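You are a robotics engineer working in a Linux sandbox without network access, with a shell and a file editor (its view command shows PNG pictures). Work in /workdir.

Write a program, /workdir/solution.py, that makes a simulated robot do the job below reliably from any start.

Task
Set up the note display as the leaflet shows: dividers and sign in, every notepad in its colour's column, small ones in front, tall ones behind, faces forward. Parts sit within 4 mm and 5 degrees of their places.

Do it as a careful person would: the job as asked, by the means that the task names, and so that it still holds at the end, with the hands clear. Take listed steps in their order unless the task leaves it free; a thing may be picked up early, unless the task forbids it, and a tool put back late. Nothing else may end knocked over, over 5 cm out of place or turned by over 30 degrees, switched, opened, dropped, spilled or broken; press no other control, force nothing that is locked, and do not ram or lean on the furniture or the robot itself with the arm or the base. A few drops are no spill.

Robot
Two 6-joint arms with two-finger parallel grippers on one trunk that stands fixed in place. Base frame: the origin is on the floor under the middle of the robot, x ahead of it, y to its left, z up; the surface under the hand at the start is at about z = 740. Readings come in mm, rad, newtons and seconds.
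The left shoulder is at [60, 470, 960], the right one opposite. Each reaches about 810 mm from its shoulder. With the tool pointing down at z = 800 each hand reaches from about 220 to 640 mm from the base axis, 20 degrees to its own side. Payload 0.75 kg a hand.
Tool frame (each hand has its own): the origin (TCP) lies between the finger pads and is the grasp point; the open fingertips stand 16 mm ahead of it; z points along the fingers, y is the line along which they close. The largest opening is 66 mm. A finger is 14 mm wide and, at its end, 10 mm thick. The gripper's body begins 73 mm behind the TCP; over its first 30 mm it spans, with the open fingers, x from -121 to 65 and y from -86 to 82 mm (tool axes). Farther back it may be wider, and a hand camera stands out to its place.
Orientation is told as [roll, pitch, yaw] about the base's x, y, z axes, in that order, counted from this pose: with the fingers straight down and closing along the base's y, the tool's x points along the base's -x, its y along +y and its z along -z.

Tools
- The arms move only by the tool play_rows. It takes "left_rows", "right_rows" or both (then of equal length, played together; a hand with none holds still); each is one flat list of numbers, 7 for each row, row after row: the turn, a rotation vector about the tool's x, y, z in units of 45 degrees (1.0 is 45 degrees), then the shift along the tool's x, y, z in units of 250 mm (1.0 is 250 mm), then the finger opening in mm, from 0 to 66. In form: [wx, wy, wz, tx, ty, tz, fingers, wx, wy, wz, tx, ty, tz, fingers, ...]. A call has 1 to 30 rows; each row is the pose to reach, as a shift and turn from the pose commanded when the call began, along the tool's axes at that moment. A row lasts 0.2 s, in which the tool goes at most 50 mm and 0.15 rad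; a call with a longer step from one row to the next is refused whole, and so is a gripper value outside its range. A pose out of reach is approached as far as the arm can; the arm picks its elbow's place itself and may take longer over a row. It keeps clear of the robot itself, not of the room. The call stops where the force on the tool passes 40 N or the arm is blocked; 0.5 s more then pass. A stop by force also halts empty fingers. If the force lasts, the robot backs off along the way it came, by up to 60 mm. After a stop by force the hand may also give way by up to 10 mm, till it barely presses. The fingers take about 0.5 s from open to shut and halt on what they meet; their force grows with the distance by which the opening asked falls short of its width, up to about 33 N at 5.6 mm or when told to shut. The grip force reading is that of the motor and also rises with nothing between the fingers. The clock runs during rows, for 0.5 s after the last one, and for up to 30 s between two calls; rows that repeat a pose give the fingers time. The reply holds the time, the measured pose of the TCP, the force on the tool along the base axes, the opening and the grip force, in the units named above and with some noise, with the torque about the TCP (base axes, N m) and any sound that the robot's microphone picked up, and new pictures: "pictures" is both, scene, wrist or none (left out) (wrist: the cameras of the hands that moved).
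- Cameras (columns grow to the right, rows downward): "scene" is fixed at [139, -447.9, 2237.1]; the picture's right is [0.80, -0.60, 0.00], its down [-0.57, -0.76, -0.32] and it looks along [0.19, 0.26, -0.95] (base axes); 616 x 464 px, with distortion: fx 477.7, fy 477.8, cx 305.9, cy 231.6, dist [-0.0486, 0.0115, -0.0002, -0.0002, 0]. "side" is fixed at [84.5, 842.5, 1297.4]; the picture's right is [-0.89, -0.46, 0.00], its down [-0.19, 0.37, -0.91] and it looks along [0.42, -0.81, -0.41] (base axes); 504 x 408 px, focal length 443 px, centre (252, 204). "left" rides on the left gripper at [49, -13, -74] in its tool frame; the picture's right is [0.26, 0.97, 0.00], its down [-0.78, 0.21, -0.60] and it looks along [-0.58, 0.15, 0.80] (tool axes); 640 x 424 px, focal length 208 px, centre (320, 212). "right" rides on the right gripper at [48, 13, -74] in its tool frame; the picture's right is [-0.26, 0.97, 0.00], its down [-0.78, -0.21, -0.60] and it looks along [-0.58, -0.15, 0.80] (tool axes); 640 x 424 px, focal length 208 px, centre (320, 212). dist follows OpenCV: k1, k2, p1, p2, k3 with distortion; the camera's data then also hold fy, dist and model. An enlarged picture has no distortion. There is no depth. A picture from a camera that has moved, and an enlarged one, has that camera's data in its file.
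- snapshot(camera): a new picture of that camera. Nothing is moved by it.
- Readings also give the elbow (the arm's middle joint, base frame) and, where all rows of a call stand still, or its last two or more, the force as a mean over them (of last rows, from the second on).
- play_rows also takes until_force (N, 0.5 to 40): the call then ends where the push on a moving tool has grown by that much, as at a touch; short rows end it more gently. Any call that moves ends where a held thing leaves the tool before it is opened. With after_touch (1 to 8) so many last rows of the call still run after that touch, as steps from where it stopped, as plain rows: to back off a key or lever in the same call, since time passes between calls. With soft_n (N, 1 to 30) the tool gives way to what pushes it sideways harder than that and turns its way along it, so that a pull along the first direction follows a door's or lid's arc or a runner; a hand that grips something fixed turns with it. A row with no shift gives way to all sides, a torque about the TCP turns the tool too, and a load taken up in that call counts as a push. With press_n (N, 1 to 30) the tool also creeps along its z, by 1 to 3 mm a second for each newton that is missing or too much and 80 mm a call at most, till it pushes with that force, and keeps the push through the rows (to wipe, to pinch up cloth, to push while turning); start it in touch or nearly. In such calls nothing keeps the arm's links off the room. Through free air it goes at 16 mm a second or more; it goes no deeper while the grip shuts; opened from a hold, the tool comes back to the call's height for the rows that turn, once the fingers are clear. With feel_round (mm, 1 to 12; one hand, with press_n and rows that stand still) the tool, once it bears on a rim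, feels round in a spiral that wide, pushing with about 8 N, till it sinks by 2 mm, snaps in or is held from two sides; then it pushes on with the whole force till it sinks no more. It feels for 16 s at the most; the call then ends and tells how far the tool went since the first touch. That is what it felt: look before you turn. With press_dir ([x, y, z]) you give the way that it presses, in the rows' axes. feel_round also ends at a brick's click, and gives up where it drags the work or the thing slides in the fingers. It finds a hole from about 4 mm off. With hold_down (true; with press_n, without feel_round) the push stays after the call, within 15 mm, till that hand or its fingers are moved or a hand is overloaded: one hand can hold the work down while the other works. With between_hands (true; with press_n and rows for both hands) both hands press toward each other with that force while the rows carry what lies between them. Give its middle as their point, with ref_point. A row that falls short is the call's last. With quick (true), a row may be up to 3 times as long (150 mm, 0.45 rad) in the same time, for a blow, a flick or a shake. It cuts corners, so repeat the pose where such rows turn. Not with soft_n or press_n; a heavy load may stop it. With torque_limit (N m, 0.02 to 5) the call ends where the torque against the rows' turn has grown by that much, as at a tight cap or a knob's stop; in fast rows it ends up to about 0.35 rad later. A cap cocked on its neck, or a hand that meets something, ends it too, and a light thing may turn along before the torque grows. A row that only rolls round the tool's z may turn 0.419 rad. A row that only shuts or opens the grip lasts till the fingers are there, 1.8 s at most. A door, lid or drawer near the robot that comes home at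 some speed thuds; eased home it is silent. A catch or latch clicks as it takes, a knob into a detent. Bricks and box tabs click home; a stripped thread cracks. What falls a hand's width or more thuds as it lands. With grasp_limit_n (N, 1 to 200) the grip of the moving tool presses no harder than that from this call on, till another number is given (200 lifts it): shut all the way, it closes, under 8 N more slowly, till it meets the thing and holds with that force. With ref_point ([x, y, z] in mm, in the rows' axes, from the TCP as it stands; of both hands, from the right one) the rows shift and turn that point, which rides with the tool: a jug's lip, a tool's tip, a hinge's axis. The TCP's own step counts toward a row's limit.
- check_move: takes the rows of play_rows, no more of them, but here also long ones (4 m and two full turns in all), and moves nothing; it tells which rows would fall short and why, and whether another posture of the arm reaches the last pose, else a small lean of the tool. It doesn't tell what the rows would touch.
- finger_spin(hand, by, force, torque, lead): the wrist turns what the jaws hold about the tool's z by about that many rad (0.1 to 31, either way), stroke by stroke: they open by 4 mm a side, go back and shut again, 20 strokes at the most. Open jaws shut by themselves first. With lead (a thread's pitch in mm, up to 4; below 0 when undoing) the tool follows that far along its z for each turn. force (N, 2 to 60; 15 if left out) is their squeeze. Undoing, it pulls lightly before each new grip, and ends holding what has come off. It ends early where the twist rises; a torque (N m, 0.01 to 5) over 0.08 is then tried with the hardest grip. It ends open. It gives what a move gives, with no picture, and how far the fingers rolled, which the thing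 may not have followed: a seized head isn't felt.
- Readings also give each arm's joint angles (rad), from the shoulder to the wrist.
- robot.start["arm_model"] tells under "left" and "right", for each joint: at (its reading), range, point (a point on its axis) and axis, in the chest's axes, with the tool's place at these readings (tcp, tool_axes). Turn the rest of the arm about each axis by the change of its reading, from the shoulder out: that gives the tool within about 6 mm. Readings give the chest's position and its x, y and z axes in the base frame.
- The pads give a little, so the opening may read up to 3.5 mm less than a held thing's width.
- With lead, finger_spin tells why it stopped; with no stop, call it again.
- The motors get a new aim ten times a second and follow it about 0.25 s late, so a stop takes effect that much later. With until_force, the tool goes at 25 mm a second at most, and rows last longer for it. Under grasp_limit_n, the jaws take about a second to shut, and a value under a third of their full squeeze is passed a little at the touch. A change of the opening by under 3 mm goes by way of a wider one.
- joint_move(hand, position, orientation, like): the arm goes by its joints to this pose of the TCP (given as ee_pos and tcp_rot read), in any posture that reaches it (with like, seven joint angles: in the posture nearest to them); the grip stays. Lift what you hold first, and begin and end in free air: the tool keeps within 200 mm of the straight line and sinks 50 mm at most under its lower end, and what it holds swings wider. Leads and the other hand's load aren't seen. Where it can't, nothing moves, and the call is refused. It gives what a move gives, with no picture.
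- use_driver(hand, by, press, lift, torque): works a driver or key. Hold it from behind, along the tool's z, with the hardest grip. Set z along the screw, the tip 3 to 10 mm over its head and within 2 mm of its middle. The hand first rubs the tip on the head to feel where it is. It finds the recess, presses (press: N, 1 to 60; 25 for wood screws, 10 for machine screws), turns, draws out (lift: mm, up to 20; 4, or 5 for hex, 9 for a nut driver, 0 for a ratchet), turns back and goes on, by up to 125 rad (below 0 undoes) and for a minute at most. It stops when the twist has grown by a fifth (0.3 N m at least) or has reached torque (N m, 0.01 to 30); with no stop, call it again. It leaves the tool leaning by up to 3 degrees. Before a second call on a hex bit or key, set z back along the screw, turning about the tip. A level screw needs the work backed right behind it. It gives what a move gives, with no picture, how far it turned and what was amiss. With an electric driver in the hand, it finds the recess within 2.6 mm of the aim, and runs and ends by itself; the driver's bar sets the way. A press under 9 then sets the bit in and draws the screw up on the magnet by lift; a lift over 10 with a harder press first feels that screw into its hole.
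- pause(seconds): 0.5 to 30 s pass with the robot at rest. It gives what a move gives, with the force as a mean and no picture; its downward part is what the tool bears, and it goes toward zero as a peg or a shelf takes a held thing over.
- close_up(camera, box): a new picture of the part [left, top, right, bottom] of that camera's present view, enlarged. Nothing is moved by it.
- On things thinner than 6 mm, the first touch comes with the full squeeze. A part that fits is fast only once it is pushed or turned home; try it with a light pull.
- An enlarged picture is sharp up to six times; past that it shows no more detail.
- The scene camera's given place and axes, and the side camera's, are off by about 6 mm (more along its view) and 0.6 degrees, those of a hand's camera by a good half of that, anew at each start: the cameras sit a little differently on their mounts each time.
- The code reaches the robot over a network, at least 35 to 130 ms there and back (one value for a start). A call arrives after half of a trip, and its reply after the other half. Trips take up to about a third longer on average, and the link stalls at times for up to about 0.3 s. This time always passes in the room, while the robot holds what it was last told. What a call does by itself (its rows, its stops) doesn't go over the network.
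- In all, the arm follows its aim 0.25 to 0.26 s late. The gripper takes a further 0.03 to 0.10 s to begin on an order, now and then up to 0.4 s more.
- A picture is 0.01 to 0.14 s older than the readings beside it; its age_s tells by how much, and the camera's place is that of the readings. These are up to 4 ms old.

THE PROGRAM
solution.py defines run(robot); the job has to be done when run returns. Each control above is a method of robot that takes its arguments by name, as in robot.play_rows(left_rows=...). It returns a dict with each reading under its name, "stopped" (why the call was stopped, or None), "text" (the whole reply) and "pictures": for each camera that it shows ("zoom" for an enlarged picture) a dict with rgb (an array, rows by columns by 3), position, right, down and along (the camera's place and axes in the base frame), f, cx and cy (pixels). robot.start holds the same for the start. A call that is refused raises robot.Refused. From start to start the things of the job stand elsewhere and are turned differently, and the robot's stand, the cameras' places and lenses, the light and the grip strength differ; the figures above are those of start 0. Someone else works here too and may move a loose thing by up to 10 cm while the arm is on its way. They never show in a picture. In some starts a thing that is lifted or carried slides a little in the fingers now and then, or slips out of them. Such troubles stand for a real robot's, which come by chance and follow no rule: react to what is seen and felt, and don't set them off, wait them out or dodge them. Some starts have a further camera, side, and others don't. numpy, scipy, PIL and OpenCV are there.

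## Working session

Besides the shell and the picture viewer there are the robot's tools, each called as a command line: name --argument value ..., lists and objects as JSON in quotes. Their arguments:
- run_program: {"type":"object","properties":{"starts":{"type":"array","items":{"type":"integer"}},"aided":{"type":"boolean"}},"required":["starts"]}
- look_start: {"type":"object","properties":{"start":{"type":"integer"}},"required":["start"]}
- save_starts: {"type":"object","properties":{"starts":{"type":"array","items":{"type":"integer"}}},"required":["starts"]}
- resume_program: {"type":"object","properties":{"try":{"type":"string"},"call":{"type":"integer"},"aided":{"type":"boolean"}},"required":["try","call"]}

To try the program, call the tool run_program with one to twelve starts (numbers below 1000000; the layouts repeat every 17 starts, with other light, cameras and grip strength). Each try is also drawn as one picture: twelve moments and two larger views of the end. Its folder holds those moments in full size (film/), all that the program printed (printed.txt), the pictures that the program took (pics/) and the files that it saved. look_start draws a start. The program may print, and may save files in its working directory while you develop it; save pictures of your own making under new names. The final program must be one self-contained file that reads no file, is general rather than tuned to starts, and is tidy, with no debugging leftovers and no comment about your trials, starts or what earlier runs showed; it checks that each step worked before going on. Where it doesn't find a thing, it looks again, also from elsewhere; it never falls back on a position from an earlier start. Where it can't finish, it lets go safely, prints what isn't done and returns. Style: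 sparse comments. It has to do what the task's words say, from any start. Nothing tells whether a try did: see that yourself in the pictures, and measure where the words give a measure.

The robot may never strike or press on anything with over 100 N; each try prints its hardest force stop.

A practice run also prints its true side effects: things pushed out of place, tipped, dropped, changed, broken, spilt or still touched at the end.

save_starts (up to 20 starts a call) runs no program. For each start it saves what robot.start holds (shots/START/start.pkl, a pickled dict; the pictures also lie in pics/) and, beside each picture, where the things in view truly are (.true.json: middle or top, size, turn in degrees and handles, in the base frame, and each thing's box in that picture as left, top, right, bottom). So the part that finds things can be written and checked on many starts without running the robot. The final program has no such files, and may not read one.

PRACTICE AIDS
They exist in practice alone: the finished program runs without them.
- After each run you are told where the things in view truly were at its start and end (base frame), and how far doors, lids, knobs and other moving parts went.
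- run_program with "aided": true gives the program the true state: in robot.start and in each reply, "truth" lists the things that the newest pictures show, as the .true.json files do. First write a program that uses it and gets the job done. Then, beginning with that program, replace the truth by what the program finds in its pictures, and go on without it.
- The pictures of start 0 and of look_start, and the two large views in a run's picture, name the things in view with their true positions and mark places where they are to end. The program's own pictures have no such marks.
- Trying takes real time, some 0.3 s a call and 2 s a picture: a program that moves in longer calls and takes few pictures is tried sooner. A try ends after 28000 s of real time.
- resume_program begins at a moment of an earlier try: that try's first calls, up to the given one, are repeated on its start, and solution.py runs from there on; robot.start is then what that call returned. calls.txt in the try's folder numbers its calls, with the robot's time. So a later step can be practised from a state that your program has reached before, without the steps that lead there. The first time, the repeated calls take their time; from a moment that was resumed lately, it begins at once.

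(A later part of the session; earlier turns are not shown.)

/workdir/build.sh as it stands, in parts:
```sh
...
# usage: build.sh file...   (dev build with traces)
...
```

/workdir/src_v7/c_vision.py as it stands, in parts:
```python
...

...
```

```bash
cd /workdir && cp -r src src_v8 && python3 - <<'EOF'
import re
def sub(f,a,b,n=1):
    s=open(f).read(); assert s.count(a)>=1,(f,a); open(f,'w').write(s.replace(a,b) if n==0 else s.replace(a,b,n))
sub('src/c_vision.py','''        return hits.sum() / (len(hits) + 2)

''','''        return hits.sum() / (len(hits) + 2)

    def weaker_share(self, part, camera):
        """The lesser share of a part's level and of its upright edges: if it has slid along the one kind, those still fit."""
        found, meant = np.full(2, 4.), np.full(2, 8.)
        for m, hit in self.hits:
            if m.view.camera is camera:
                weights = m.step[:, 1:] ** 2 * (m.body == self.bodies.index(part))[:, None]
                found, meant = found + hit @ weights, meant + weights.sum(0)
        return (found / meant).min()

''')
sub('src/c_vision.py','''def best_fit(views, bodies, part, doubt, starts):
    """The best of the fits of one part from these poses."""''','''def best_fit(views, bodies, part, doubt, starts, carrier=()):
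    """The best of the fits of one part from these poses; a frame that carries it may be free as well."""''')
sub('src/c_vision.py','fit = Fit(views, bodies, [(part, doubt)], [part])\n        rated','fit = Fit(views, bodies, [*carrier, (part, doubt)], [part])\n        rated')
sub('src/f_world.py','''            own = best_fit(views, bodies, part, doubt, list(starts) or [part.T])
            d, part.T = np.r_[d, own.d], own.rest[0]
''','''            own = best_fit(views, bodies, part, doubt, list(starts) or [part.T], frames[:len(arms) > 1 and part is arms[0].held])
            d[:own.cuts[-2]] += own.d[:own.cuts[-2]]
            d, part.T = np.r_[d, own.d[own.cuts[-2]:]], own.rest[-1]
''')
sub('src/h_job.py','''            if fit.good and fit.share([part], arms[1].camera) > enough:''','''            if fit.good and fit.share([part], arms[1].camera) > enough and fit.weaker_share(part, arms[1].camera) > .4:''')
EOF
cat > rl.py <<'EOF'
"""replays the two-arm looks at held parts; compares with the logged result"""
from rp import *
import sys
from multiprocessing import Pool
overlay=lambda *a,**k:0
trace=lambda *a:None
remember=lambda *a:None
def one(st):
    r=Run(sys.argv[1],st); out=[]
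    for i,x in enumerate(r.states):
        if len({c for k,c in x['views']})<2 or not any(x['held']): continue
        w,views,free=r.get(i,'before'); wa,_,_=r.get(i)
        holder=next(a for a in w.arms if a.held); part=holder.held
        if free[-1][0] is not part or views[0].camera is not holder.camera: continue
        if part.kind!='sign' and i%5: continue
        arms=[holder,w.other(holder)]
        for a,(n,L) in zip(arms,free):
            vs=[v for v in views if v.camera is a.camera]
            a.view=lambda p=None,vs=vs: vs[p is not None]; a.doubt=lambda L=L:L; a.learn=lambda L:None
        T0=part.T; t=time.process_time()
        fit=w.look(arms,part,free[-1][1],lambda:0)
        pa=wa.parts[w.parts.index(part)]; M=shift(*part.middle)
        out.append((st,x['shot'],part.kind,round(fit.share([part],arms[1].camera),2),round(fit.weaker_share(part,arms[1].camera),2),deg(inv(pa.world()@M)@part.world()@M).round(1),deg(inv(T0@M)@part.T@M).round(1),time.process_time()-t))
    return out
with Pool(2) as p: R=sum(p.map(one,[int(s) for s in sys.argv[2:]]),[])
for kind in ('divider','tall','square','small','sign'):
    v=np.array([r[5] for r in R if r[2]==kind and r[0]!=48]); 
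    if len(v): print(kind,len(v),np.abs(v).mean(0).round(2),np.abs(v).max(0), np.mean([r[7] for r in R if r[2]==kind]).round(1))
for r in R:
    if r[3]<.68 or r[4]<.55 or np.abs(r[5][3:]).max()>1.2: print(*r[:7])
EOF
time python3 rl.py 039 48 42 45 49
```

```text
  look right 0.78 [0.1, -0.0, -0.1, 0.3, -0.5, 0.4] [((0.61), [-0.5, 0.2, -0.2, -0.2, -0.0, 0.8], '')] 1
  look left 0.78 [0.0, 0.1, -0.1, 0.5, 0.2, 0.2] [((0.68), [-0.5, 0.2, -0.2, -0.2, -0.0, 0.8], '')] 2
  look right 0.8 [-0.0, 0.1, 0.1, 0.1, -0.2, 0.3] [((0.7), [-0.1, 0.1, -0.1, -0.2, 0.2, 1.3], '')] 1
  look left 0.76 [0.0, 0.1, -0.1, 0.4, 0.2, 0.3] [((0.67), [-0.1, 0.1, -0.1, -0.2, 0.2, 1.3], '')] 2
  look right 0.8 [0.0, -0.1, 0.0, 0.8, -0.1, -0.0] [((0.67), [-0.1, 0.0, -0.0, 0.0, 0.0, -0.3], '')] 3
  look left 0.76 [-0.0, 0.0, -0.0, 0.2, -0.0, 0.0] [((0.65), [-0.1, 0.0, -0.0, 0.0, 0.0, -0.3], '')] 4
  look right 0.79 [0.0, 0.1, 0.0, -0.1, -0.1, 0.2] [((0.85), [0.0, 0.0, -0.0, -0.0, -0.1, -0.0], '')] 3
  look left 0.75 [-0.0, 0.0, -0.0, 0.0, 0.0, 0.2] [((0.8), [0.0, 0.0, -0.0, -0.0, -0.1, -0.0], '')] 4
  look right 0.79 [0.0, -0.1, 0.0, 0.1, -0.1, -0.3] [((0.69), [-0.1, -0.2, -0.1, 0.3, 0.2, -0.2], '')] 5
  look left 0.76 [0.0, 0.1, -0.1, 0.0, -0.0, 0.2] [((0.69), [-0.1, -0.2, -0.1, 0.3, 0.2, -0.2], '')] 6
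  look right 0.77 [0.0, 0.1, -0.1, 0.5, -0.0, 1.4] [((0.86), [-0.1, 0.0, 0.1, 0.0, -0.2, -0.6], '')] 5
  look left 0.75 [-0.0, -0.0, 0.0, -0.3, -0.0, 0.3] [((0.81), [-0.1, 0.0, 0.1, 0.0, -0.2, -0.6], '')] 6
  look right 0.81 [-0.1, -0.0, -0.1, -0.4, 0.2, -0.5] [((0.85), [-0.0, -0.1, -0.1, 0.3, 0.1, 0.1], '')] 7
  look left 0.73 [0.0, 0.0, -0.0, -0.1, 0.0, 0.1] [((0.74), [-0.0, -0.1, -0.1, 0.3, 0.1, 0.1], '')] 8
  look right 0.73 [-0.1, 0.3, -0.1, 1.9, -0.3, -0.3] [((0.74), [-0.0, -0.0, -0.0, 0.1, 0.3, -0.2], '')] 7
  look left 0.79 [-0.1, -0.3, 0.0, 1.0, -2.8, 0.5] [((0.8), [-0.0, -0.0, -0.0, 0.1, 0.3, -0.2], '')] 8
  look right 0.69 [-0.0, 0.3, 0.0, 0.5, -0.1, 0.9] [((0.87), [0.2, 0.0, 0.1, -0.0, -0.1, -0.5], '')] 9
  look left 0.72 [0.0, -0.0, 0.1, -0.2, 0.0, 0.4] [((0.78), [0.2, 0.0, 0.1, -0.0, -0.1, -0.5], '')] 10
  look left 0.67 [0.0, 0.0, 0.0, 0.4, 0.3, -0.2] [((0.82), [-0.1, 0.5, -0.3, -0.8, -0.6, -1.0], '')] 9
  look right 0.74 [-0.1, -0.1, -0.0, -0.4, 1.0, 0.0] [((0.75), [-0.1, 0.5, -0.3, -0.8, -0.6, -1.0], '')] 10
  look left 0.63 [0.0, 0.1, -0.1, -0.3, 0.0, -0.5] [((0.81), [-0.2, -0.0, -0.1, 0.1, -0.6, 0.2], '')] 11
  look right 0.79 [-0.1, -0.0, -0.0, -0.2, 0.8, 0.3] [((0.81), [-0.2, -0.0, -0.1, 0.1, -0.6, 0.2], '')] 12
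  look right 0.69 [0.0, -0.0, 0.1, -0.2, -0.0, 0.0] [((0.7), [0.1, 0.6, -0.1, -1.3, 0.2, 0.2], '')] 11
  look left 0.78 [0.0, -0.1, 0.0, 0.2, -0.8, 0.3] [((0.79), [0.1, 0.6, -0.1, -1.3, 0.2, 0.2], '')] 12
  look left 0.74 [-0.3, -0.4, 0.5, -3.7, 0.9, -5.5] [((0.75), [-0.0, -0.1, -0.1, 0.2, -0.2, -0.1], '')] 13
  look right 0.81 [-0.0, 0.0, 0.1, -0.6, 0.0, -0.5] [((0.79), [-0.0, -0.1, -0.1, 0.2, -0.2, -0.1], '')] 14
  look left 0.75 [-0.0, -0.0, -0.2, 2.5, -0.3, 0.5] [((0.79), [0.2, -0.0, 0.1, 0.1, 0.1, -0.2], '')] 13
  look right 0.75 [0.0, 0.1, -0.0, -0.9, 1.0, -0.1] [((0.75), [0.2, -0.0, 0.1, 0.1, 0.1, -0.2], '')] 14
  wider right [(0.62), (0.62), (0.62)]
  look right 0.61 [0.1, -0.0, -0.1, -1.2, -0.2, -0.9] [((0.73), [-0.2, 0.0, -0.0, -0.0, -0.2, -0.3], '')] 15
  look left 0.79 [0.0, 0.0, 0.0, 0.3, -0.5, 0.3] [((0.8), [-0.2, 0.0, -0.0, -0.0, -0.2, -0.3], '')] 16
  look left 0.71 [0.0, -0.0, -0.3, 3.0, -0.3, 0.5] [((0.78), [3.9, 0.1, 0.2, -0.0, 5.8, -2.2], '')] 15
  look right 0.8 [-0.0, 0.0, 0.0, -0.6, 0.2, -0.1] [((0.78), [3.9, 0.1, 0.2, -0.0, 5.8, -2.2], '')] 16
  look left 0.59 [-0.1, -0.1, 0.3, -2.7, 0.9, -1.6] [((0.76), [-0.3, 0.0, 0.0, 0.0, -0.7, 1.0], '')] 17
  look right 0.73 [-0.1, -0.0, 0.0, -0.5, 0.8, -0.4] [((0.78), [-0.3, 0.0, 0.0, 0.0, -0.7, 1.0], '')] 18
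  look right 0.67 [0.1, -0.1, -0.2, -2.5, -0.6, -1.4] [((0.73), [-0.1, -0.0, -0.1, -0.0, -0.5, 0.4], '')] 17
  look left 0.77 [0.1, -0.1, -0.0, -0.9, -0.8, -0.1] [((0.78), [-0.1, -0.0, -0.1, -0.0, -0.5, 0.4], '')] 18
  look right 0.69 [0.1, -0.0, -0.2, -1.7, 0.0, -1.7] [((0.71), [-0.0, 0.0, 0.1, -0.1, 0.1, -0.0], '')] 19
  look left 0.8 [0.0, -0.0, -0.0, -0.3, -0.7, 0.0] [((0.79), [-0.0, 0.0, 0.1, -0.1, 0.1, -0.0], '')] 20
  look left 0.63 [-0.0, -0.2, 0.3, -1.4, -0.0, -2.0] [((0.76), [0.1, 0.0, 0.0, 0.0, -0.2, -0.1], '')] 19
  look right 0.76 [-0.1, -0.0, 0.0, -0.2, 0.9, -0.2] [((0.8), [0.1, 0.0, 0.0, 0.0, -0.2, -0.1], '')] 20
  look right 0.7 [0.2, -0.1, -0.2, -1.7, -0.0, -2.0] [((0.76), [-0.2, 0.1, -0.1, 0.0, 0.0, -0.4], '')] 21
  look left 0.75 [0.1, 0.0, -0.1, -0.6, -0.8, -0.0] [((0.75), [-0.2, 0.1, -0.1, 0.0, 0.0, -0.4], '')] 22
  look right 0.73 [0.1, -0.2, -0.2, -0.9, 0.4, -1.8] [((0.66), [0.4, -0.2, 0.2, 0.2, 0.2, -0.4], '')] 21
  look left 0.78 [0.0, 0.0, -0.0, -0.5, -0.1, -0.0] [((0.73), [0.4, -0.2, 0.2, 0.2, 0.2, -0.4], '')] 22
  look right 0.71 [0.1, 0.1, -0.0, 0.4, -0.2, 0.4] [((0.73), [-0.1, 0.1, 0.0, -0.1, -0.1, -0.4], '')] 23
  look left 0.77 [0.0, -0.0, 0.0, 0.4, -0.5, 0.6] [((0.78), [-0.1, 0.1, 0.0, -0.1, -0.1, -0.4], '')] 24
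  look right 0.71 [-0.1, 0.1, 0.0, -0.5, -0.2, -0.5] [((0.71), [0.4, 0.0, 0.2, -0.3, 0.8, -0.5], '')] 23
  look left 0.76 [-0.1, -0.0, 0.0, 0.0, -1.3, 0.2] [((0.71), [0.4, 0.0, 0.2, -0.3, 0.8, -0.5], '')] 24
  look right 0.76 [0.0, 0.0, 0.0, 0.0, 0.2, 0.1] [((0.68), [0.2, 0.4, 0.3, -0.9, 0.3, -0.0], '')] 25
  look left 0.75 [-0.1, 0.0, -0.0, 0.0, -1.1, 0.4] [((0.78), [0.2, 0.4, 0.3, -0.9, 0.3, -0.0], '')] 26
  look left 0.71 [-0.1, -0.1, 0.1, -0.6, 0.3, -0.2] [((0.74), [0.0, -0.1, -0.1, 0.1, -0.1, -0.1], '')] 25
  look right 0.73 [-0.0, -0.0, 0.0, 0.3, 0.3, 0.2] [((0.82), [0.0, -0.1, -0.1, 0.1, -0.1, -0.1], '')] 26
  look right 0.73 [-0.1, -0.1, -0.1, 0.6, 0.1, 0.1] [((0.78), [-0.0, 0.0, 0.0, -0.0, 0.1, 0.1], '')] 27
  look left 0.73 [-0.0, -0.0, -0.0, 0.2, -0.3, 0.1] [((0.76), [-0.0, 0.0, 0.0, -0.0, 0.1, 0.1], '')] 28
  look right 0.72 [-0.3, -0.0, -0.0, 1.0, -0.2, 2.4] [((0.64), [-0.2, -0.6, 0.1, 0.7, -0.2, -0.4], '')] 27
  look left 0.78 [-0.1, -0.0, -0.1, -0.8, -0.8, 0.1] [((0.78), [-0.2, -0.6, 0.1, 0.7, -0.2, -0.4], '')] 28
  look left 0.53 [-0.2, 0.1, 0.0, 2.5, -1.3, 1.5] [((0.69), [0.3, -0.2, -0.0, 0.2, 0.5, -0.0], '')] 29
  look right 0.79 [-0.1, -0.0, 0.0, -0.1, 1.1, -0.1] [((0.82), [0.3, -0.2, -0.0, 0.2, 0.5, -0.0], '')] 30
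  look right 0.55 [0.2, 0.1, -0.4, -0.4, -0.1, -1.3] [((0.68), [-0.0, -0.1, -0.0, 0.1, 0.6, -0.0], '')] 29
  look left 0.78 [0.1, -0.1, 0.0, -0.3, -0.4, 0.2] [((0.78), [-0.0, -0.1, -0.0, 0.1, 0.6, -0.0], '')] 30
  wider left [(0.65), (0.65), (0.66)]
  look right 0.71 [-0.1, 0.0, -0.0, 0.4, 0.3, 0.8] [((0.76), [0.1, 0.0, 0.2, -0.0, 0.3, -0.5], '')] 31
  look left 0.76 [0.0, -0.1, 0.1, 0.4, -0.5, 0.4] [((0.72), [0.1, 0.0, 0.2, -0.0, 0.3, -0.5], '')] 32
  look left 0.63 [0.1, 0.0, -0.0, -2.5, 0.6, -8.0] [((0.75), [-0.4, -1.0, -0.2, 1.6, 1.0, -1.0], '')] 31
  look right 0.74 [-0.1, -0.0, 0.1, 0.3, 0.2, -1.0] [((0.78), [-0.4, -1.0, -0.2, 1.6, 1.0, -1.0], '')] 32
  wider right [(0.6), (0.59), (0.59)]
  look right 0.56 [-0.2, 0.0, 0.2, 2.7, -1.0, -1.7] [((0.78), [0.1, -0.0, -0.5, 0.9, 1.3, -1.1], '')] 33
  look left 0.76 [0.1, 0.1, -0.0, -0.4, 0.2, 0.4] [((0.83), [0.1, -0.0, -0.5, 0.9, 1.3, -1.1], '')] 34
  look right 0.73 [-0.2, -0.2, -0.2, 0.3, 0.7, 0.2] [((0.71), [0.1, -0.3, 0.2, 0.3, 0.3, 0.2], '')] 33
  look left 0.76 [-0.0, 0.0, 0.0, 0.1, -0.8, 0.6] [((0.82), [0.1, -0.3, 0.2, 0.3, 0.3, 0.2], '')] 34
  wider right [(0.59), (0.6), (0.6)]
  look right 0.54 [-0.1, -0.1, -0.4, -2.9, -0.3, -0.0] [((0.75), [-0.2, 0.2, -0.2, 0.2, -0.4, 0.2], '')] 35
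  look left 0.71 [0.1, -0.2, -0.0, -0.3, -0.8, -0.1] [((0.82), [-0.2, 0.2, -0.2, 0.2, -0.4, 0.2], '')] 36
  wider left [(0.63), (0.64), (0.64)]
  wider right [(0.56), (0.58), (0.58)]
  look left 0.59 [-0.0, -0.5, -0.2, -4.9, -0.8, -6.0] [((0.79), [0.3, -0.7, -0.1, 1.0, 1.7, -4.4], '')] 35
  look right 0.79 [-0.0, 0.4, 0.1, -3.1, 0.1, -0.3] [((0.83), [0.3, -0.7, -0.1, 1.0, 1.7, -4.4], '')] 36
  look right 0.58 [-0.1, 0.1, -0.1, -0.5, -0.4, -0.4] [((0.76), [0.1, 0.3, -0.1, 0.1, 0.3, -0.5], '')] 37
  look left 0.68 [0.2, -0.0, -0.0, -0.4, -0.5, 0.2] [((0.79), [0.1, 0.3, -0.1, 0.1, 0.3, -0.5], '')] 38
  wider right [(0.61), (0.61), (0.61)]
  wider left [(0.65), (0.65), (0.65)]
  look right 0.59 [-0.2, -0.1, -0.1, 1.4, 0.2, 0.4] [((0.76), [-0.1, 1.4, -0.6, -1.1, -0.3, 0.4], '')] 39
  look left 0.68 [0.0, 0.0, 0.0, 0.0, -0.6, 0.2] [((0.81), [-0.1, 1.4, -0.6, -1.1, -0.3, 0.4], '')] 40
  look left 0.6 [0.1, -0.4, 0.4, -4.5, 2.0, -4.0] [((0.73), [0.3, 0.2, 0.3, -0.6, 0.6, 1.7], '')] 37
  look right 0.75 [-0.1, -0.1, 0.0, -0.2, 0.2, -0.2] [((0.82), [0.3, 0.2, 0.3, -0.6, 0.6, 1.7], '')] 38
  wider right [(0.57), (0.54), (0.54)]
  look right 0.54 [-0.2, -0.1, -0.1, -0.6, -0.7, 0.1] [((0.77), [-0.0, -0.5, 0.4, 0.4, 0.1, -0.3], '')] 41
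  look left 0.68 [-0.0, 0.0, 0.0, 0.1, -0.4, 0.4] [((0.77), [-0.0, -0.5, 0.4, 0.4, 0.1, -0.3], '')] 42
  wider left [(0.62), (0.6), (0.6)]
  wider right [(0.52), (0.52), (0.52)]
  look left 0.61 [0.6, 0.5, -0.4, 1.3, 1.5, 0.9] [((0.77), [-0.3, -1.4, -0.5, 2.3, 0.2, -1.9], '')] 39
  look right 0.79 [-0.0, -0.1, -0.0, -0.3, 0.3, 0.5] [((0.83), [-0.3, -1.4, -0.5, 2.3, 0.2, -1.9], '')] 40
  look right 0.49 [-0.0, -0.1, -0.2, -0.2, 0.1, -1.1] [((0.78), [0.1, -0.6, 0.6, -0.1, 1.0, -0.1], '')] 43
  look left 0.68 [0.0, 0.1, -0.0, 0.1, -0.1, 0.5] [((0.76), [0.1, -0.6, 0.6, -0.1, 1.0, -0.1], '')] 44
  wider right [(0.54), (0.55), (0.55)]
  wider right [(0.6), (0.59), (0.59)]
  look right 0.55 [0.2, -0.0, 0.0, 0.6, 1.2, 0.9] [((0.76), [-0.2, -1.2, 0.1, 1.4, -0.2, 0.8], '')] 45
  look left 0.68 [-0.0, -0.1, 0.1, 0.6, -0.1, -0.1] [((0.79), [-0.2, -1.2, 0.1, 1.4, -0.2, 0.8], '')] 46
  look right 0.47 [-0.3, -0.2, 0.5, 5.0, -3.6, 0.6] [((0.82), [0.1, 0.2, -0.8, 1.2, 1.3, -1.8], '')] 41
  look left 0.7 [0.6, 0.7, -0.1, -2.8, 1.9, 2.0] [((0.81), [0.1, 0.2, -0.8, 1.2, 1.3, -1.8], '')] 42
  wider right [(0.57), (0.57), (0.55)]
  wider right [(0.59), (0.61), (0.61)]
  look right 0.51 [-0.1, -0.5, -0.7, -0.4, -1.6, 0.0] [((0.83), [-2.7, 0.0, -0.3, 0.8, -2.0, -2.7], '')] 43
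  look left 0.68 [0.5, 0.3, -0.1, -2.3, 0.9, 1.7] [((0.6), [-2.7, 0.0, -0.3, 0.8, -2.0, -2.7], '')] 44
  look right 0.55 [-0.2, 0.0, -0.2, -0.2, -0.5, -0.3] [((0.76), [0.1, 0.0, -0.0, -0.2, 0.4, -0.5], '')] 47
  look left 0.71 [-0.0, 0.0, 0.0, 0.1, -0.1, 0.3] [((0.8), [0.1, 0.0, -0.0, -0.2, 0.4, -0.5], '')] 48
  wider right [(0.6), (0.6), (0.6)]
  look right 0.59 [-0.3, 0.1, -0.3, -0.3, -1.6, -2.0] [((0.84), [-2.6, 0.3, -0.5, 1.1, -1.1, -6.3], '')] 45
  look left 0.68 [0.3, 0.1, -0.0, -0.5, 0.5, 0.0] [((0.62), [-2.6, 0.3, -0.5, 1.1, -1.1, -6.3], '')] 46
  look right 0.8 [0.0, -0.1, 0.0, 0.2, -0.0, 0.3] [((0.75), [-0.1, 0.0, 0.1, -0.0, 0.3, -0.3], '')] 49
  look left 0.81 [-0.0, 0.0, -0.0, 0.8, -0.3, 0.2] [((0.79), [-0.1, 0.0, 0.1, -0.0, 0.3, -0.3], '')] 50
  wider right [(0.62), (0.61), (0.64)]
  look right 0.46 [0.2, -0.0, -0.1, 0.8, 3.2, 1.1] [((0.82), [-1.7, 0.5, 3.1, -4.9, 0.6, -3.4], '')] 47
  look left 0.69 [-0.1, -0.2, 0.1, 0.6, -0.5, 0.4] [((0.66), [-1.7, 0.5, 3.1, -4.9, 0.6, -3.4], '')] 48
  wider right [(0.58), (0.58), (0.59)]
  look right 0.58 [-0.3, 0.1, 0.1, 2.2, 1.2, 0.1] [((0.83), [-0.9, -0.1, 0.1, -0.0, -0.3, 1.2], '')] 49
  look left 0.68 [0.0, -0.1, -0.0, 0.3, -0.8, -0.4] [((0.56), [-0.9, -0.1, 0.1, -0.0, -0.3, 1.2], '')] 50
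  look right 0.8 [0.0, -0.0, 0.0, -0.5, -0.9, -0.9] [((0.83), [0.0, -0.0, 0.0, 0.1, -0.5, -1.1], '')] 51
  look left 0.81 [-0.0, -0.1, -0.0, -0.1, 0.1, 0.3] [((0.81), [0.0, -0.0, 0.0, 0.1, -0.5, -1.1], '')] 52
  wider right [(0.58), (0.59), (0.58)]
  look right 0.58 [0.1, -0.1, 0.1, 0.4, 0.2, -0.2] [((0.84), [-1.0, -0.0, 0.1, -0.3, -0.6, 1.4], '')] 51
  look left 0.68 [0.0, -0.0, 0.0, 0.1, -0.0, -0.0] [((0.56), [-1.0, -0.0, 0.1, -0.3, -0.6, 1.4], '')] 52
  look right 0.79 [-0.1, 0.1, -0.0, -0.2, 0.4, -0.4] [((0.8), [0.2, -0.0, -0.1, 0.0, 0.1, 0.2], '')] 53
  look left 0.78 [-0.0, -0.0, 0.0, 0.2, -0.2, 0.6] [((0.82), [0.2, -0.0, -0.1, 0.0, 0.1, 0.2], '')] 54
  wider right [(0.59), (0.61), (0.61)]
  look right 0.59 [-0.2, 0.3, 0.3, -1.0, -1.3, 0.5] [((0.82), [-0.5, -0.1, 0.4, -0.8, -0.3, 0.6], '')] 53
  look left 0.69 [-0.1, -0.0, 0.0, 0.2, -0.5, 0.4] [((0.61), [-0.5, -0.1, 0.4, -0.8, -0.3, 0.6], '')] 54
  wider right [(0.63), (0.62), (0.62)]
  look right 0.8 [0.1, 0.0, 0.0, -0.4, -0.0, -0.1] [((0.87), [-0.0, 0.1, 0.0, -0.1, -0.0, -0.2], '')] 55
  look left 0.79 [-0.0, 0.0, 0.0, 0.1, -0.1, 0.2] [((0.82), [-0.0, 0.1, 0.0, -0.1, -0.0, -0.2], '')] 56
  look right 0.61 [0.1, 0.0, -0.1, -0.2, 0.2, -0.7] [((0.84), [-0.7, 0.1, 0.0, -0.2, -1.1, 1.2], '')] 55
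  look left 0.7 [0.2, 0.1, -0.0, 0.1, 0.2, 0.2] [((0.5), [-0.7, 0.1, 0.0, -0.2, -1.1, 1.2], '')] 56
  wider right [(0.65), (0.64), (0.64)]
  look right 0.41 [-0.3, -0.2, -0.7, -1.0, -2.7, -0.1] [((0.84), [0.1, -0.5, -1.9, 3.6, -0.9, 2.5], '')] 57
  look left 0.7 [0.1, 0.0, 0.0, 0.1, 0.2, 0.0] [((0.61), [0.1, -0.5, -1.9, 3.6, -0.9, 2.5], '')] 58
  look right 0.77 [-0.1, 0.3, 0.1, 1.6, -1.3, 0.5] [((0.81), [0.1, -0.0, 0.0, 0.1, 0.7, -0.2], '')] 57
  look left 0.82 [-0.0, -0.2, 0.0, 1.1, -0.7, 0.1] [((0.82), [0.1, -0.0, 0.0, 0.1, 0.7, -0.2], '')] 58
  wider right [(0.63), (0.64), (0.63)]
  look right 0.63 [0.1, 0.1, 0.1, -1.1, -0.2, 0.1] [((0.82), [-0.8, -0.1, -3.5, 5.8, -2.7, 2.9], '')] 59
  look left 0.7 [-0.2, -0.1, 0.0, 0.3, -0.6, 0.6] [((0.62), [-0.8, -0.1, -3.5, 5.8, -2.7, 2.9], '')] 60
  wider right [(0.57), (0.58), (0.58)]
  look left 0.74 [-0.1, -0.1, 0.1, 0.4, -0.4, 0.5] [((0.84), [0.2, -0.0, 0.2, 0.1, 0.2, -0.1], '')] 59
  look right 0.81 [-0.1, 0.1, 0.0, -0.9, 0.7, 0.2] [((0.78), [0.2, -0.0, 0.2, 0.1, 0.2, -0.1], '')] 60
  look right 0.51 [-0.2, 0.1, -0.3, 0.4, -0.8, 0.4] [((0.82), [-0.3, 0.1, -1.3, 2.0, -0.2, -2.6], '')] 61
  look left 0.68 [0.1, -0.0, 0.0, 0.5, -0.1, -0.3] [((0.64), [-0.3, 0.1, -1.3, 2.0, -0.2, -2.6], '')] 62
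  wider right [(0.57), (0.58), (0.59)]
  look right 0.54 [-0.4, -0.1, -0.2, -0.0, -1.9, -0.7] [((0.83), [-0.4, 0.2, -1.3, 2.3, 1.2, -3.1], '')] 63
  look left 0.68 [0.0, 0.0, 0.0, 0.1, -0.0, 0.1] [((0.65), [-0.4, 0.2, -1.3, 2.3, 1.2, -3.1], '')] 64
  wider right [(0.64), (0.64), (0.64)]
  look right 0.74 [0.2, 0.0, 0.1, 1.9, 0.2, -0.7] [((0.73), [0.1, -0.0, 0.1, 0.1, 0.9, -0.2], '')] 61
  look right 0.58 [-0.4, -0.2, -0.1, 0.3, -2.3, -0.3] [((0.62), [-0.5, -0.1, -2.2, 2.2, -8.8, -2.8], '')] 65
  look left 0.82 [0.1, -0.1, -0.0, -0.6, -1.3, -0.1] [((0.8), [0.1, -0.0, 0.1, 0.1, 0.9, -0.2], '')] 62
  look left 0.69 [-0.2, 0.0, 0.0, 0.2, -0.6, 0.3] [((0.79), [-0.5, -0.1, -2.2, 2.2, -8.8, -2.8], '')] 66
  wider right [(0.58), (0.58), (0.58)]
  look right 0.59 [-0.3, 0.0, -0.3, -0.5, -1.1, -2.0] [((0.83), [0.0, 0.1, 0.5, -0.8, -0.2, -0.6], '')] 67
  look left 0.69 [0.1, 0.2, -0.0, -0.3, 0.3, 0.4] [((0.65), [0.0, 0.1, 0.5, -0.8, -0.2, -0.6], '')] 68
  look right 0.75 [-0.1, -0.0, -0.0, 0.7, -0.6, -0.4] [((0.73), [0.0, -0.0, 0.1, -0.0, 0.2, 0.0], '')] 63
  look left 0.79 [0.0, -0.0, -0.0, 0.1, -0.4, 0.1] [((0.78), [0.0, -0.0, 0.1, -0.0, 0.2, 0.0], '')] 64
  wider right [(0.59), (0.58), (0.57)]
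  look right 0.6 [-0.1, 0.0, 0.1, -0.2, -0.4, -0.8] [((0.84), [0.2, 0.0, 0.7, -0.9, 0.9, -0.6], '')] 69
  look left 0.68 [0.0, -0.0, 0.0, 0.2, -0.0, -0.2] [((0.65), [0.2, 0.0, 0.7, -0.9, 0.9, -0.6], '')] 70
< truncated lines 163-243 >
...0.1, -0.1, -0.8, -0.3, 0.3] [((0.82), [-0.0, 0.3, 0.1, -0.4, 0.2, -0.9], '')] 90
  wider right [(0.63), (0.62), (0.62)]
  look right 0.49 [0.0, -0.2, -0.3, 0.5, -0.6, -1.5] [((0.72), [0.1, 1.0, 0.2, -1.5, 0.6, -1.3], '')] 107
  look left 0.68 [0.1, 0.0, -0.0, -0.1, 0.1, -0.1] [((0.77), [0.1, 1.0, 0.2, -1.5, 0.6, -1.3], '')] 108
  wider right [(0.64), (0.65), (0.65)]
  look right 0.63 [-0.0, -0.1, -0.4, -1.5, -0.2, -1.4] [((0.83), [0.0, 0.0, -0.2, 0.3, 0.1, 1.6], '')] 91
  look left 0.71 [-0.1, -0.2, 0.1, 0.5, -0.7, 0.0] [((0.82), [0.0, 0.0, -0.2, 0.3, 0.1, 1.6], '')] 92
  look right 0.3 [-0.9, -0.0, 0.0, 4.8, -0.1, 1.7] [((0.81), [0.4, -1.2, 2.6, -2.0, 5.2, -1.0], '')] 109
  look left 0.74 [-0.0, 0.1, -0.0, -1.3, -0.4, -1.2] [((0.8), [0.4, -1.2, 2.6, -2.0, 5.2, -1.0], '')] 110
  wider right [(0.64), (0.65), (0.64)]
  wider right [(0.62), (0.63), (0.64)]
  look right 0.58 [-0.5, 0.4, 0.4, 2.0, -2.0, -2.4] [((0.83), [0.5, -0.7, -0.0, 1.5, 4.8, 2.8], '')] 111
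  look right 0.64 [-0.2, -0.1, -0.1, 1.0, -0.7, 1.9] [((0.83), [0.0, 0.3, -0.6, -0.1, -1.6, -0.2], '')] 93
  look left 0.72 [0.3, 0.3, -0.2, -1.6, 0.7, 0.1] [((0.67), [0.5, -0.7, -0.0, 1.5, 4.8, 2.8], '')] 112
  look left 0.71 [0.0, 0.1, -0.0, 0.2, -0.1, 0.3] [((0.81), [0.0, 0.3, -0.6, -0.1, -1.6, -0.2], '')] 94
  wider right [(0.64), (0.66)]
  look right 0.61 [0.3, -0.3, -0.4, 3.2, 2.7, -0.4] [((0.85), [-0.3, 0.1, 0.7, -1.4, -0.9, -2.5], '')] 113
  look left 0.73 [-0.0, 0.2, -0.0, -2.1, -0.6, -0.4] [((0.84), [-0.3, 0.1, 0.7, -1.4, -0.9, -2.5], '')] 114
  look right 0.64 [-0.1, -0.1, 0.0, 0.0, -0.5, 1.5] [((0.82), [0.0, 0.0, -0.1, -0.0, -0.4, 0.1], '')] 95
  look left 0.71 [-0.0, -0.0, 0.0, 0.3, -0.1, 0.1] [((0.81), [0.0, 0.0, -0.1, -0.0, -0.4, 0.1], '')] 96
  wider right [(0.63), (0.64), (0.64)]
  wider right [(0.63), (0.63), (0.63)]
  look right 0.61 [-0.2, 0.1, 0.4, 1.5, -0.9, 0.3] [((0.84), [-0.1, -0.1, -0.4, 1.0, 1.2, 7.7], '')] 115
  look left 0.71 [0.4, 0.3, 0.1, -1.8, 0.9, 0.3] [((0.68), [-0.1, -0.1, -0.4, 1.0, 1.2, 7.7], '')] 116
  look right 0.63 [-0.3, 0.0, -0.2, 1.1, -0.9, 1.6] [((0.82), [0.0, -0.3, 0.1, 0.3, 0.2, -0.0], '')] 97
  look left 0.73 [-0.0, -0.0, 0.1, 0.0, -0.3, 0.1] [((0.82), [0.0, -0.3, 0.1, 0.3, 0.2, -0.0], '')] 98
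  look right 0.64 [0.2, -0.5, -0.5, -0.5, 4.9, -4.2] [((0.83), [-0.4, -0.1, 0.5, -1.1, -1.5, -3.7], '')] 117
  look left 0.75 [-0.1, -0.0, 0.0, -0.5, -0.9, 0.4] [((0.81), [-0.4, -0.1, 0.5, -1.1, -1.5, -3.7], '')] 118
  wider right [(0.62), (0.64), (0.64)]
  look right 0.75 [-0.0, -0.1, -0.1, 0.4, 0.2, -0.0] [((0.7), [-0.0, -0.0, 0.1, 0.0, 0.4, 0.1], '')] 99
  look left 0.8 [-0.0, -0.0, -0.0, 0.6, -0.1, 0.1] [((0.76), [-0.0, -0.0, 0.1, 0.0, 0.4, 0.1], '')] 100
  look right 0.59 [-0.3, -0.0, 0.2, 0.2, -1.0, -0.9] [((0.84), [0.1, -0.1, -0.3, 0.8, 1.1, 5.0], '')] 119
  look left 0.72 [0.4, 0.3, -0.0, -2.0, 0.9, 0.7] [((0.7), [0.1, -0.1, -0.3, 0.8, 1.1, 5.0], '')] 120
  wider right [(0.63), (0.64), (0.65)]
  look right 0.62 [0.4, -0.1, -0.2, 0.6, 1.2, 2.0] [((0.83), [-0.3, -0.1, -0.8, 1.7, 1.1, 7.3], '')] 121
  look left 0.72 [0.2, 0.0, 0.0, -0.3, 0.4, 0.2] [((0.69), [-0.3, -0.1, -0.8, 1.7, 1.1, 7.3], '')] 122
  look right 0.46 [0.3, -1.0, -0.3, 2.8, 2.5, -0.9] [((0.84), [-0.8, 0.4, 0.8, -2.4, -3.1, -0.6], '')] 123
  look right 0.79 [0.0, -0.1, -0.0, -0.4, -0.0, -0.2] [((0.82), [0.1, -0.1, -0.1, 0.1, 0.1, 0.2], '')] 101
  look left 0.73 [0.0, -0.1, 0.0, 0.3, -0.3, 0.3] [((0.75), [-0.8, 0.4, 0.8, -2.4, -3.1, -0.6], '')] 124
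  look left 0.78 [-0.0, -0.0, 0.0, 0.0, -0.0, 0.4] [((0.82), [0.1, -0.1, -0.1, 0.1, 0.1, 0.2], '')] 102
  wider left [(0.64), (0.64), (0.64)]
  look right 0.73 [-0.0, -0.0, 0.1, -0.3, -0.4, 0.0] [((0.83), [0.0, 0.4, 0.4, -1.9, -3.3, -8.2], '')] 125
  look left 0.72 [-0.0, -0.1, 0.0, 0.2, -0.6, -0.3] [((0.66), [0.0, 0.4, 0.4, -1.9, -3.3, -8.2], '')] 126
  look right 0.77 [0.0, -0.0, 0.0, -0.1, -0.0, 0.7] [((0.87), [0.0, 0.0, 0.0, -0.1, -0.1, -0.3], '')] 103
  look left 0.77 [0.0, -0.0, 0.0, -0.1, -0.0, 0.5] [((0.83), [0.0, 0.0, 0.0, -0.1, -0.1, -0.3], '')] 104
  wider right [(0.63), (0.64), (0.64)]
  look right 0.61 [-0.4, 0.1, 0.3, 0.2, -1.8, -2.6] [((0.83), [0.3, -0.3, -0.0, 0.8, 2.3, 4.8], '')] 127
  look left 0.71 [0.4, 0.2, 0.0, -2.2, 0.8, 0.5] [((0.68), [0.3, -0.3, -0.0, 0.8, 2.3, 4.8], '')] 128
  look left 0.69 [-0.0, 0.0, -0.0, -0.5, 0.3, -0.4] [((0.85), [-0.1, 0.1, -0.1, -0.2, -0.2, -0.0], '')] 105
  look right 0.77 [-0.0, 0.1, 0.0, -0.2, 0.4, 0.3] [((0.79), [-0.1, 0.1, -0.1, -0.2, -0.2, -0.0], '')] 106
  look right 0.71 [-0.1, 0.1, -0.0, -0.2, -0.3, 0.5] [((0.84), [0.1, 0.0, 0.6, -1.2, -0.5, -8.2], '')] 129
  look left 0.73 [0.1, 0.1, -0.1, -1.0, 0.2, -0.1] [((0.81), [0.1, 0.0, 0.6, -1.2, -0.5, -8.2], '')] 130
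  wider right [(0.64), (0.63), (0.64)]
  look right 0.62 [-0.3, 0.2, 0.1, -0.7, -2.3, -3.1] [((0.82), [0.3, -0.1, 0.3, 0.1, 2.5, 5.6], '')] 131
  look left 0.72 [0.4, 0.1, -0.0, -1.7, 0.7, 0.3] [((0.65), [0.3, -0.1, 0.3, 0.1, 2.5, 5.6], '')] 132
  look right 0.71 [0.3, 0.1, -0.1, -0.8, 0.8, -0.7] [((0.83), [0.1, -0.2, 0.6, -1.4, -2.2, -5.9], '')] 133
  look left 0.74 [0.2, 0.0, -0.0, -3.2, -0.3, 0.9] [((0.81), [0.1, -0.2, 0.6, -1.4, -2.2, -5.9], '')] 134
  look right 0.75 [0.3, -0.1, -0.2, -1.8, -0.2, -1.7] [((0.66), [-0.0, -0.1, 0.1, 0.1, 0.2, -0.2], '')] 107
  look left 0.82 [0.0, -0.0, -0.0, 0.1, -0.5, 0.2] [((0.78), [-0.0, -0.1, 0.1, 0.1, 0.2, -0.2], '')] 108
  wider right [(0.63), (0.62), (0.62)]
  look right 0.59 [-0.1, 0.1, 0.1, -0.8, -1.6, -1.3] [((0.82), [0.1, -0.1, -0.2, 0.9, 1.9, 5.1], '')] 135
  look left 0.71 [0.5, -0.1, 0.1, -2.3, 0.5, 0.3] [((0.69), [0.1, -0.1, -0.2, 0.9, 1.9, 5.1], '')] 136
  wider right [(0.62), (0.62), (0.62)]
  look right 0.6 [0.2, 0.3, 0.2, 0.6, 0.8, -1.2] [((0.72), [0.4, -0.1, 0.4, 0.1, 2.0, -0.8], '')] 109
  look left 0.81 [0.1, -0.1, 0.0, -0.1, -0.6, 0.2] [((0.82), [0.4, -0.1, 0.4, 0.1, 2.0, -0.8], '')] 110
  look left 0.68 [0.1, -0.1, 0.2, 0.8, -0.2, 0.7] [((0.81), [1.9, 0.1, -0.6, -0.5, 2.9, -1.8], '')] 111
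  look right 0.73 [-0.2, -0.2, 0.0, 0.4, 1.1, -0.4] [((0.81), [1.9, 0.1, -0.6, -0.5, 2.9, -1.8], '')] 112
  look right 0.71 [-0.1, 0.0, 0.1, 1.6, 0.2, 1.6] [((0.73), [-0.0, -0.0, 0.1, 0.0, 0.0, -0.1], '')] 113
  look left 0.81 [0.1, -0.1, -0.1, 0.1, -1.3, -0.3] [((0.81), [-0.0, -0.0, 0.1, 0.0, 0.0, -0.1], '')] 114
  look right 0.73 [0.2, -0.1, -0.1, -1.6, -0.3, -2.8] [((0.72), [-0.0, 0.1, 0.0, -0.2, -0.1, 0.1], '')] 115
  look left 0.82 [0.1, -0.1, -0.0, -0.2, -0.6, -0.2] [((0.77), [-0.0, 0.1, 0.0, -0.2, -0.1, 0.1], '')] 116
  look right 0.8 [0.1, -0.2, -0.2, -1.3, 0.8, -1.5] [((0.75), [-0.2, -0.1, 0.0, 0.1, -0.2, -0.1], '')] 117
  look left 0.81 [-0.0, 0.3, -0.2, -2.7, -0.7, -0.6] [((0.8), [-0.2, -0.1, 0.0, 0.1, -0.2, -0.1], '')] 118
  look right 0.67 [-0.1, 0.0, 0.0, -0.2, -0.3, 0.2] [((0.75), [0.2, -0.0, 0.0, -0.1, 0.1, 1.0], '')] 119
  look left 0.8 [0.0, -0.1, 0.0, 0.0, -0.8, 0.4] [((0.8), [0.2, -0.0, 0.0, -0.1, 0.1, 1.0], '')] 120
  look left 0.7 [0.2, -0.3, -0.1, 2.3, -0.5, -0.9] [((0.8), [0.1, 0.2, 0.1, -0.4, 1.8, -5.7], '')] 121
  look right 0.76 [-0.1, 0.0, 0.0, -0.6, 0.0, -0.0] [((0.8), [0.1, 0.2, 0.1, -0.4, 1.8, -5.7], '')] 122
  look left 0.75 [-0.1, 0.0, 0.5, -2.3, 0.2, -0.2] [((0.81), [-0.1, -0.0, 0.0, -0.0, -0.2, 0.0], '')] 123
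  look right 0.75 [-0.1, -0.0, -0.0, 0.2, 0.4, -0.0] [((0.82), [-0.1, -0.0, 0.0, -0.0, -0.2, 0.0], '')] 124
  look left 0.74 [-0.3, -0.3, 0.4, -1.5, 0.4, -1.7] [((0.81), [-0.1, 0.2, 0.0, -0.2, -0.3, -0.4], '')] 125
  look right 0.76 [-0.1, -0.1, 0.0, 0.1, 0.6, -0.0] [((0.79), [-0.1, 0.2, 0.0, -0.2, -0.3, -0.4], '')] 126
  look right 0.75 [-0.2, -0.0, -0.0, -0.2, 0.0, 1.9] [((0.65), [0.0, -0.2, -0.2, 0.4, -0.0, 0.1], '')] 127
  look left 0.8 [0.0, 0.0, -0.1, -0.6, -0.2, 0.3] [((0.79), [0.0, -0.2, -0.2, 0.4, -0.0, 0.1], '')] 128
  look right 0.68 [-0.0, -0.0, -0.4, -1.7, -0.4, -0.5] [((0.76), [0.0, -0.0, -0.1, 0.1, 0.5, 0.2], '')] 129
  look left 0.8 [-0.0, -0.2, 0.0, -0.3, -1.0, 0.2] [((0.8), [0.0, -0.0, -0.1, 0.1, 0.5, 0.2], '')] 130
  look left 0.69 [0.2, 0.2, -0.4, 1.1, -0.6, 1.3] [((0.81), [-0.0, -0.7, -0.0, 1.1, -1.5, -0.1], '')] 131
  look right 0.77 [-0.1, -0.3, -0.0, 1.1, 0.2, -0.1] [((0.81), [-0.0, -0.7, -0.0, 1.1, -1.5, -0.1], '')] 132
  look right 0.68 [-0.1, -0.1, 0.2, 3.5, -0.7, 1.7] [((0.8), [-0.0, -0.0, -1.1, 1.4, 0.1, 3.0], '')] 133
  look left 0.79 [0.2, 0.1, -0.1, -0.4, 0.6, 0.1] [((0.83), [-0.0, -0.0, -1.1, 1.4, 0.1, 3.0], '')] 134
  wider right [(0.66), (0.67)]
  look right 0.66 [0.1, -0.2, -0.1, -2.5, -0.2, -0.9] [((0.8), [-0.3, 0.0, -0.3, 0.6, -0.1, 0.3], '')] 135
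  look left 0.77 [0.1, -0.2, -0.1, -0.4, -0.8, -0.2] [((0.82), [-0.3, 0.0, -0.3, 0.6, -0.1, 0.3], '')] 136
  wider right [(0.61), (0.6), (0.61)]
  look right 0.63 [-0.1, 0.2, -0.1, -0.3, -0.1, -0.6] [((0.81), [0.1, 0.2, 0.2, -0.4, 0.3, -1.3], '')] 137
  look left 0.76 [0.2, 0.2, -0.1, -1.1, -0.4, 0.3] [((0.8), [0.1, 0.2, 0.2, -0.4, 0.3, -1.3], '')] 138
  wider right [(0.61), (0.6), (0.61)]
  look right 0.61 [-0.0, 0.1, 0.2, -0.1, 0.1, -0.3] [((0.81), [0.1, 0.0, -0.0, 0.1, 0.2, -0.1], '')] 139
  look left 0.76 [0.1, -0.0, -0.0, -0.0, -0.1, 0.1] [((0.8), [0.1, 0.0, -0.0, 0.1, 0.2, -0.1], '')] 140
  wider right [(0.64), (0.64), (0.64)]
  look right 0.63 [-0.1, 0.1, 0.1, -0.3, 0.0, -0.3] [((0.82), [0.0, 0.1, -0.1, -0.1, 0.0, 0.1], '')] 141
  look left 0.77 [-0.0, -0.1, 0.1, 0.4, -0.4, 0.1] [((0.8), [0.0, 0.1, -0.1, -0.1, 0.0, 0.1], '')] 142
  wider right [(0.63), (0.63), (0.63)]
  look right 0.63 [-0.1, 0.0, -0.0, 0.5, 0.3, -0.4] [((0.82), [0.0, 0.6, -0.4, -0.2, 0.2, -0.7], '')] 143
  look left 0.77 [-0.0, 0.0, 0.0, 0.2, -0.5, 0.3] [((0.82), [0.0, 0.6, -0.4, -0.2, 0.2, -0.7], '')] 144
  wider right [(0.65), (0.65), (0.65)]
  look right 0.63 [-0.1, 0.1, -0.1, -0.4, 0.2, -0.3] [((0.82), [-0.3, -0.2, 0.1, 0.2, -0.5, 1.3], '')] 145
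  look left 0.77 [-0.0, 0.0, 0.0, 0.3, -0.3, 0.3] [((0.8), [-0.3, -0.2, 0.1, 0.2, -0.5, 1.3], '')] 146
  wider right [(0.63), (0.64), (0.63)]
  look right 0.62 [0.0, -0.0, -0.0, 0.2, -0.2, 0.2] [((0.82), [0.1, 0.2, 0.0, -0.4, -0.1, -0.4], '')] 147
  look left 0.77 [-0.0, -0.0, 0.0, 0.3, -0.2, 0.2] [((0.81), [0.1, 0.2, 0.0, -0.4, -0.1, -0.4], '')] 148
  wider right [(0.63), (0.63), (0.64)]
  look right 0.64 [0.0, 0.2, 0.2, 0.3, -0.5, -0.1] [((0.82), [0.1, 0.1, 0.1, -0.1, 0.7, -0.3], '')] 149
  look left 0.77 [0.0, 0.1, -0.0, 0.1, 0.0, 0.3] [((0.81), [0.1, 0.1, 0.1, -0.1, 0.7, -0.3], '')] 150
  wider right [(0.63), (0.63), (0.63)]
  look right 0.63 [-0.0, -0.0, -0.1, -0.4, -0.1, -0.2] [((0.82), [-0.1, -0.4, 0.1, 0.3, -0.7, 0.4], '')] 151
  look left 0.77 [-0.1, -0.0, 0.1, 0.6, -0.2, 0.3] [((0.81), [-0.1, -0.4, 0.1, 0.3, -0.7, 0.4], '')] 152
  wider right [(0.63), (0.64), (0.63)]
  look right 0.64 [-0.1, 0.0, 0.1, 1.3, 0.1, 0.6] [((0.83), [0.2, -0.3, -0.1, 0.4, 0.3, 0.1], '')] 153
  look left 0.77 [-0.0, 0.0, 0.0, 0.2, -0.0, 0.1] [((0.81), [0.2, -0.3, -0.1, 0.4, 0.3, 0.1], '')] 154
  wider right [(0.65), (0.66), (0.65)]
  look right 0.65 [0.0, 0.1, -0.1, -0.5, 0.1, 0.1] [((0.82), [-0.1, 0.0, -0.1, 0.0, -0.3, 0.0], '')] 155
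  look left 0.77 [-0.0, 0.0, 0.0, 0.1, -0.1, 0.1] [((0.82), [-0.1, 0.0, -0.1, 0.0, -0.3, 0.0], '')] 156
divider 10 [0.05 0.02 0.03 0.03 0.05 0.01] [0.3 0.1 0.1 0.1 0.2 0.1] 1.2
tall 13 [0.01 0.02 0.02 0.1  0.04 0.05] [0.1 0.1 0.1 0.6 0.3 0.3] 1.3
square 13 [0.04 0.06 0.03 0.1  0.02 0.04] [0.2 0.5 0.1 0.5 0.2 0.2] 1.2
small 12 [0.02 0.03 0.03 0.03 0.01 0.01] [0.1 0.1 0.1 0.1 0.1 0.1] 1.4
sign 30 [0.02 0.06 0.08 0.12 0.06 0.02] [0.1 0.5 0.5 0.8 0.5 0.3] 1.6
48 21 divider 0.67 0.65 [-0.1  0.   0.   0.   0.1 -0. ] [-0.1  0.1 -0.1 -0.1  0.3  1.3]
48 31 divider 0.65 0.64 [-0.2  0.   0.   0.   0.1 -0.1] [-0.1  0.  -0.   0.1  0.1 -0.3]
48 311 sign 0.82 0.82 [ 0.1 -1.7  0.2 -2.9  0.   0.6] [ 0.3  0.2  0.3 -0.5  0.4  1.7]
48 321 sign 0.81 0.76 [-0.2 -1.   1.2 -4.  -7.2  5.8] [-0. -0.  0.  0. -0.  0.]
48 323 sign 0.6 0.16 [ 0.2  0.3  0.3  1.5 -0.2 -0.7] [-2.7  0.  -0.3  0.9 -0.  -2.7]
48 325 sign 0.62 0.19 [ 0.4 -0.   0.8  0.6 -1.2 -0.3] [-2.6  0.3 -0.5  1.3  0.8 -6.3]
48 327 sign 0.66 0.16 [ 1.4 -0.9 -3.6  5.9 -1.7  5.2] [-0.  0. -0.  0. -0. -0.]
48 329 sign 0.56 0.19 [-0.1 -0.  -0.2 -0.2 -0.5  0. ] [-0.9 -0.1  0.1 -0.1  0.3  1.2]
48 331 sign 0.56 0.19 [-0.   0.  -0.1  0.1 -0.2 -0. ] [-1.  -0.   0.1 -0.3  0.2  1.4]
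48 333 sign 0.61 0.18 [-0.1  0.1 -0.1  0.  -0.1 -0. ] [-0.5 -0.1  0.4 -0.9  0.1  0.6]
48 335 sign 0.5 0.16 [-0.   0.  -0.1 -0.  -0.9 -0. ] [-0.7  0.1  0.  -0.1 -0.6  1.2]
48 337 sign 0.61 0.2 [ 1.1  0.4 -1.1  1.  -2.1 -2.7] [ 0. -0. -0. -0. -0.  0.]
48 339 sign 0.62 0.19 [-0.  -0.  -0.1 -0.   0.2  0. ] [-0.8 -0.1 -3.5  5.7 -2.1  2.9]
48 341 sign 0.64 0.17 [-0.3 -0.  -0.7  3.5  0.1 -1.6] [-0.3  0.1 -1.3  2.1  0.  -2.6]
48 343 sign 0.65 0.19 [-0.5  0.2 -1.2  3.8 -3.1 -1.7] [-0.4  0.2 -1.3  2.5  1.5 -3.1]
48 345 sign 0.79 0.78 [  0.1  -0.1   0.1   0.2 -11.7  -0. ] [-0.5 -0.1 -2.2  2.2 -8.4 -2.8]
48 347 sign 0.65 0.2 [-0.  -0.  -0.  -0.  -0.2  0. ] [ 0.   0.1  0.5 -0.8 -0.2 -0.6]
48 349 sign 0.65 0.19 [-0.   0.1 -0.   0.1  0.  -0. ] [ 0.2  0.   0.7 -0.9  0.7 -0.6]
48 353 sign 0.56 0.3 [ 0.   0.5  0.   0.4 -0.2 -0.1] [-0.5  1.1  1.  -2.   0.1 -1.2]
48 355 sign 0.81 0.8 [ 0.8  0.   0.3 -1.5 -8.4 -6.6] [-0.  0. -0.  0. -0.  0.]
48 357 sign 0.66 0.17 [0.1 0.  0.2 0.  2.2 0. ] [ 0.2  0.6  0.3 -0.6  1.3 -1.2]
48 359 sign 0.66 0.19 [ 0.   0.1 -0.   0.  -0.   0. ] [ 0.1  0.6  0.4 -0.6  1.4 -1. ]
48 361 sign 0.65 0.21 [-0.   0.  -0.   0.   0.1 -0. ] [ 0.1  0.2 -0.1 -0.  -0.2 -0.7]
48 363 sign 0.64 0.19 [ 0.  -0.   0.  -0.   0.1  0. ] [-0.   0.3 -0.1 -0.1  0.  -0.4]
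48 365 sign 0.78 0.78 [  0.   -0.3   0.2  -0.1 -11.5   0.1] [ -0.1  -0.   -0.7  -0.9 -10.7  -0.7]
48 367 sign 0.63 0.18 [-0.1 -0.  -0.1 -0.1 -1.5 -0. ] [-0.2  0.   0.3 -0.5 -0.5 -0.7]
48 369 sign 0.63 0.18 [-0.  0. -0.  0.  0. -0.] [-0.1 -0.   0.3 -0.6 -1.1 -0.6]
48 373 sign 0.77 0.75 [ 0.5 -0.4 -0.  -0.9  1.9  2.6] [ 0.  0.  0.  0. -0.  0.]
48 390 sign 0.8 0.8 [-0.5 -0.4 -3.7  0.4 -2.4  7.5] [-0.  0.  0. -0.  0. -0.]
48 393 sign 0.67 0.12 [ 0.2  0.3  0.8  0.9 -2.1 -0.2] [ 0.5 -0.7 -0.   1.   4.5  2.8]
48 396 sign 0.84 0.83 [-0.2 -1.1 -0.4 -3.5 -0.7  2. ] [-0.3  0.1  0.7 -1.3 -0.6 -2.5]
48 399 sign 0.68 0.15 [ 0.  -0.   0.1  0.1 -0.5 -0. ] [-0.1 -0.1 -0.4  0.9  1.2  7.7]
48 402 sign 0.81 0.81 [-0.1 -0.9 -0.3 -2.4 -0.3  0.6] [-0.4 -0.1  0.5 -1.2 -1.3 -3.7]
48 405 sign 0.7 0.17 [ 0.1  0.1  0.5  0.4 -0.7 -0.1] [ 0.1 -0.1 -0.3  0.7  1.1  5. ]
48 407 sign 0.69 0.12 [-0.1 -0.3 -0.3 -0.4 -0.5  0.1] [-0.3 -0.1 -0.8  1.7  1.3  7.3]
48 410 sign 0.75 0.6 [-0.2 -0.3 -0.7  0.3  3.1  4.7] [-0.  0.  0.  0. -0.  0.]
48 412 sign 0.66 0.58 [ 0. -0. -0. -0.  0. -0.] [ 0.   0.4  0.4 -1.6 -3.3 -8.2]
48 415 sign 0.68 0.13 [ 0.1  0.1  0.6  0.7 -2.7 -0.2] [ 0.3 -0.3 -0.   0.5  2.1  4.8]
48 421 sign 0.65 0.14 [ 0.2  0.   0.9  0.8 -2.1 -0.2] [ 0.3 -0.1  0.3  0.   2.3  5.6]
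48 427 sign 0.69 0.17 [ 0.1 -0.   0.6  0.5 -0.2 -0.1] [ 0.1 -0.1 -0.2  0.8  1.8  5.1]
real	3m0.825s
user	5m25.503s
sys	0m2.470s
```

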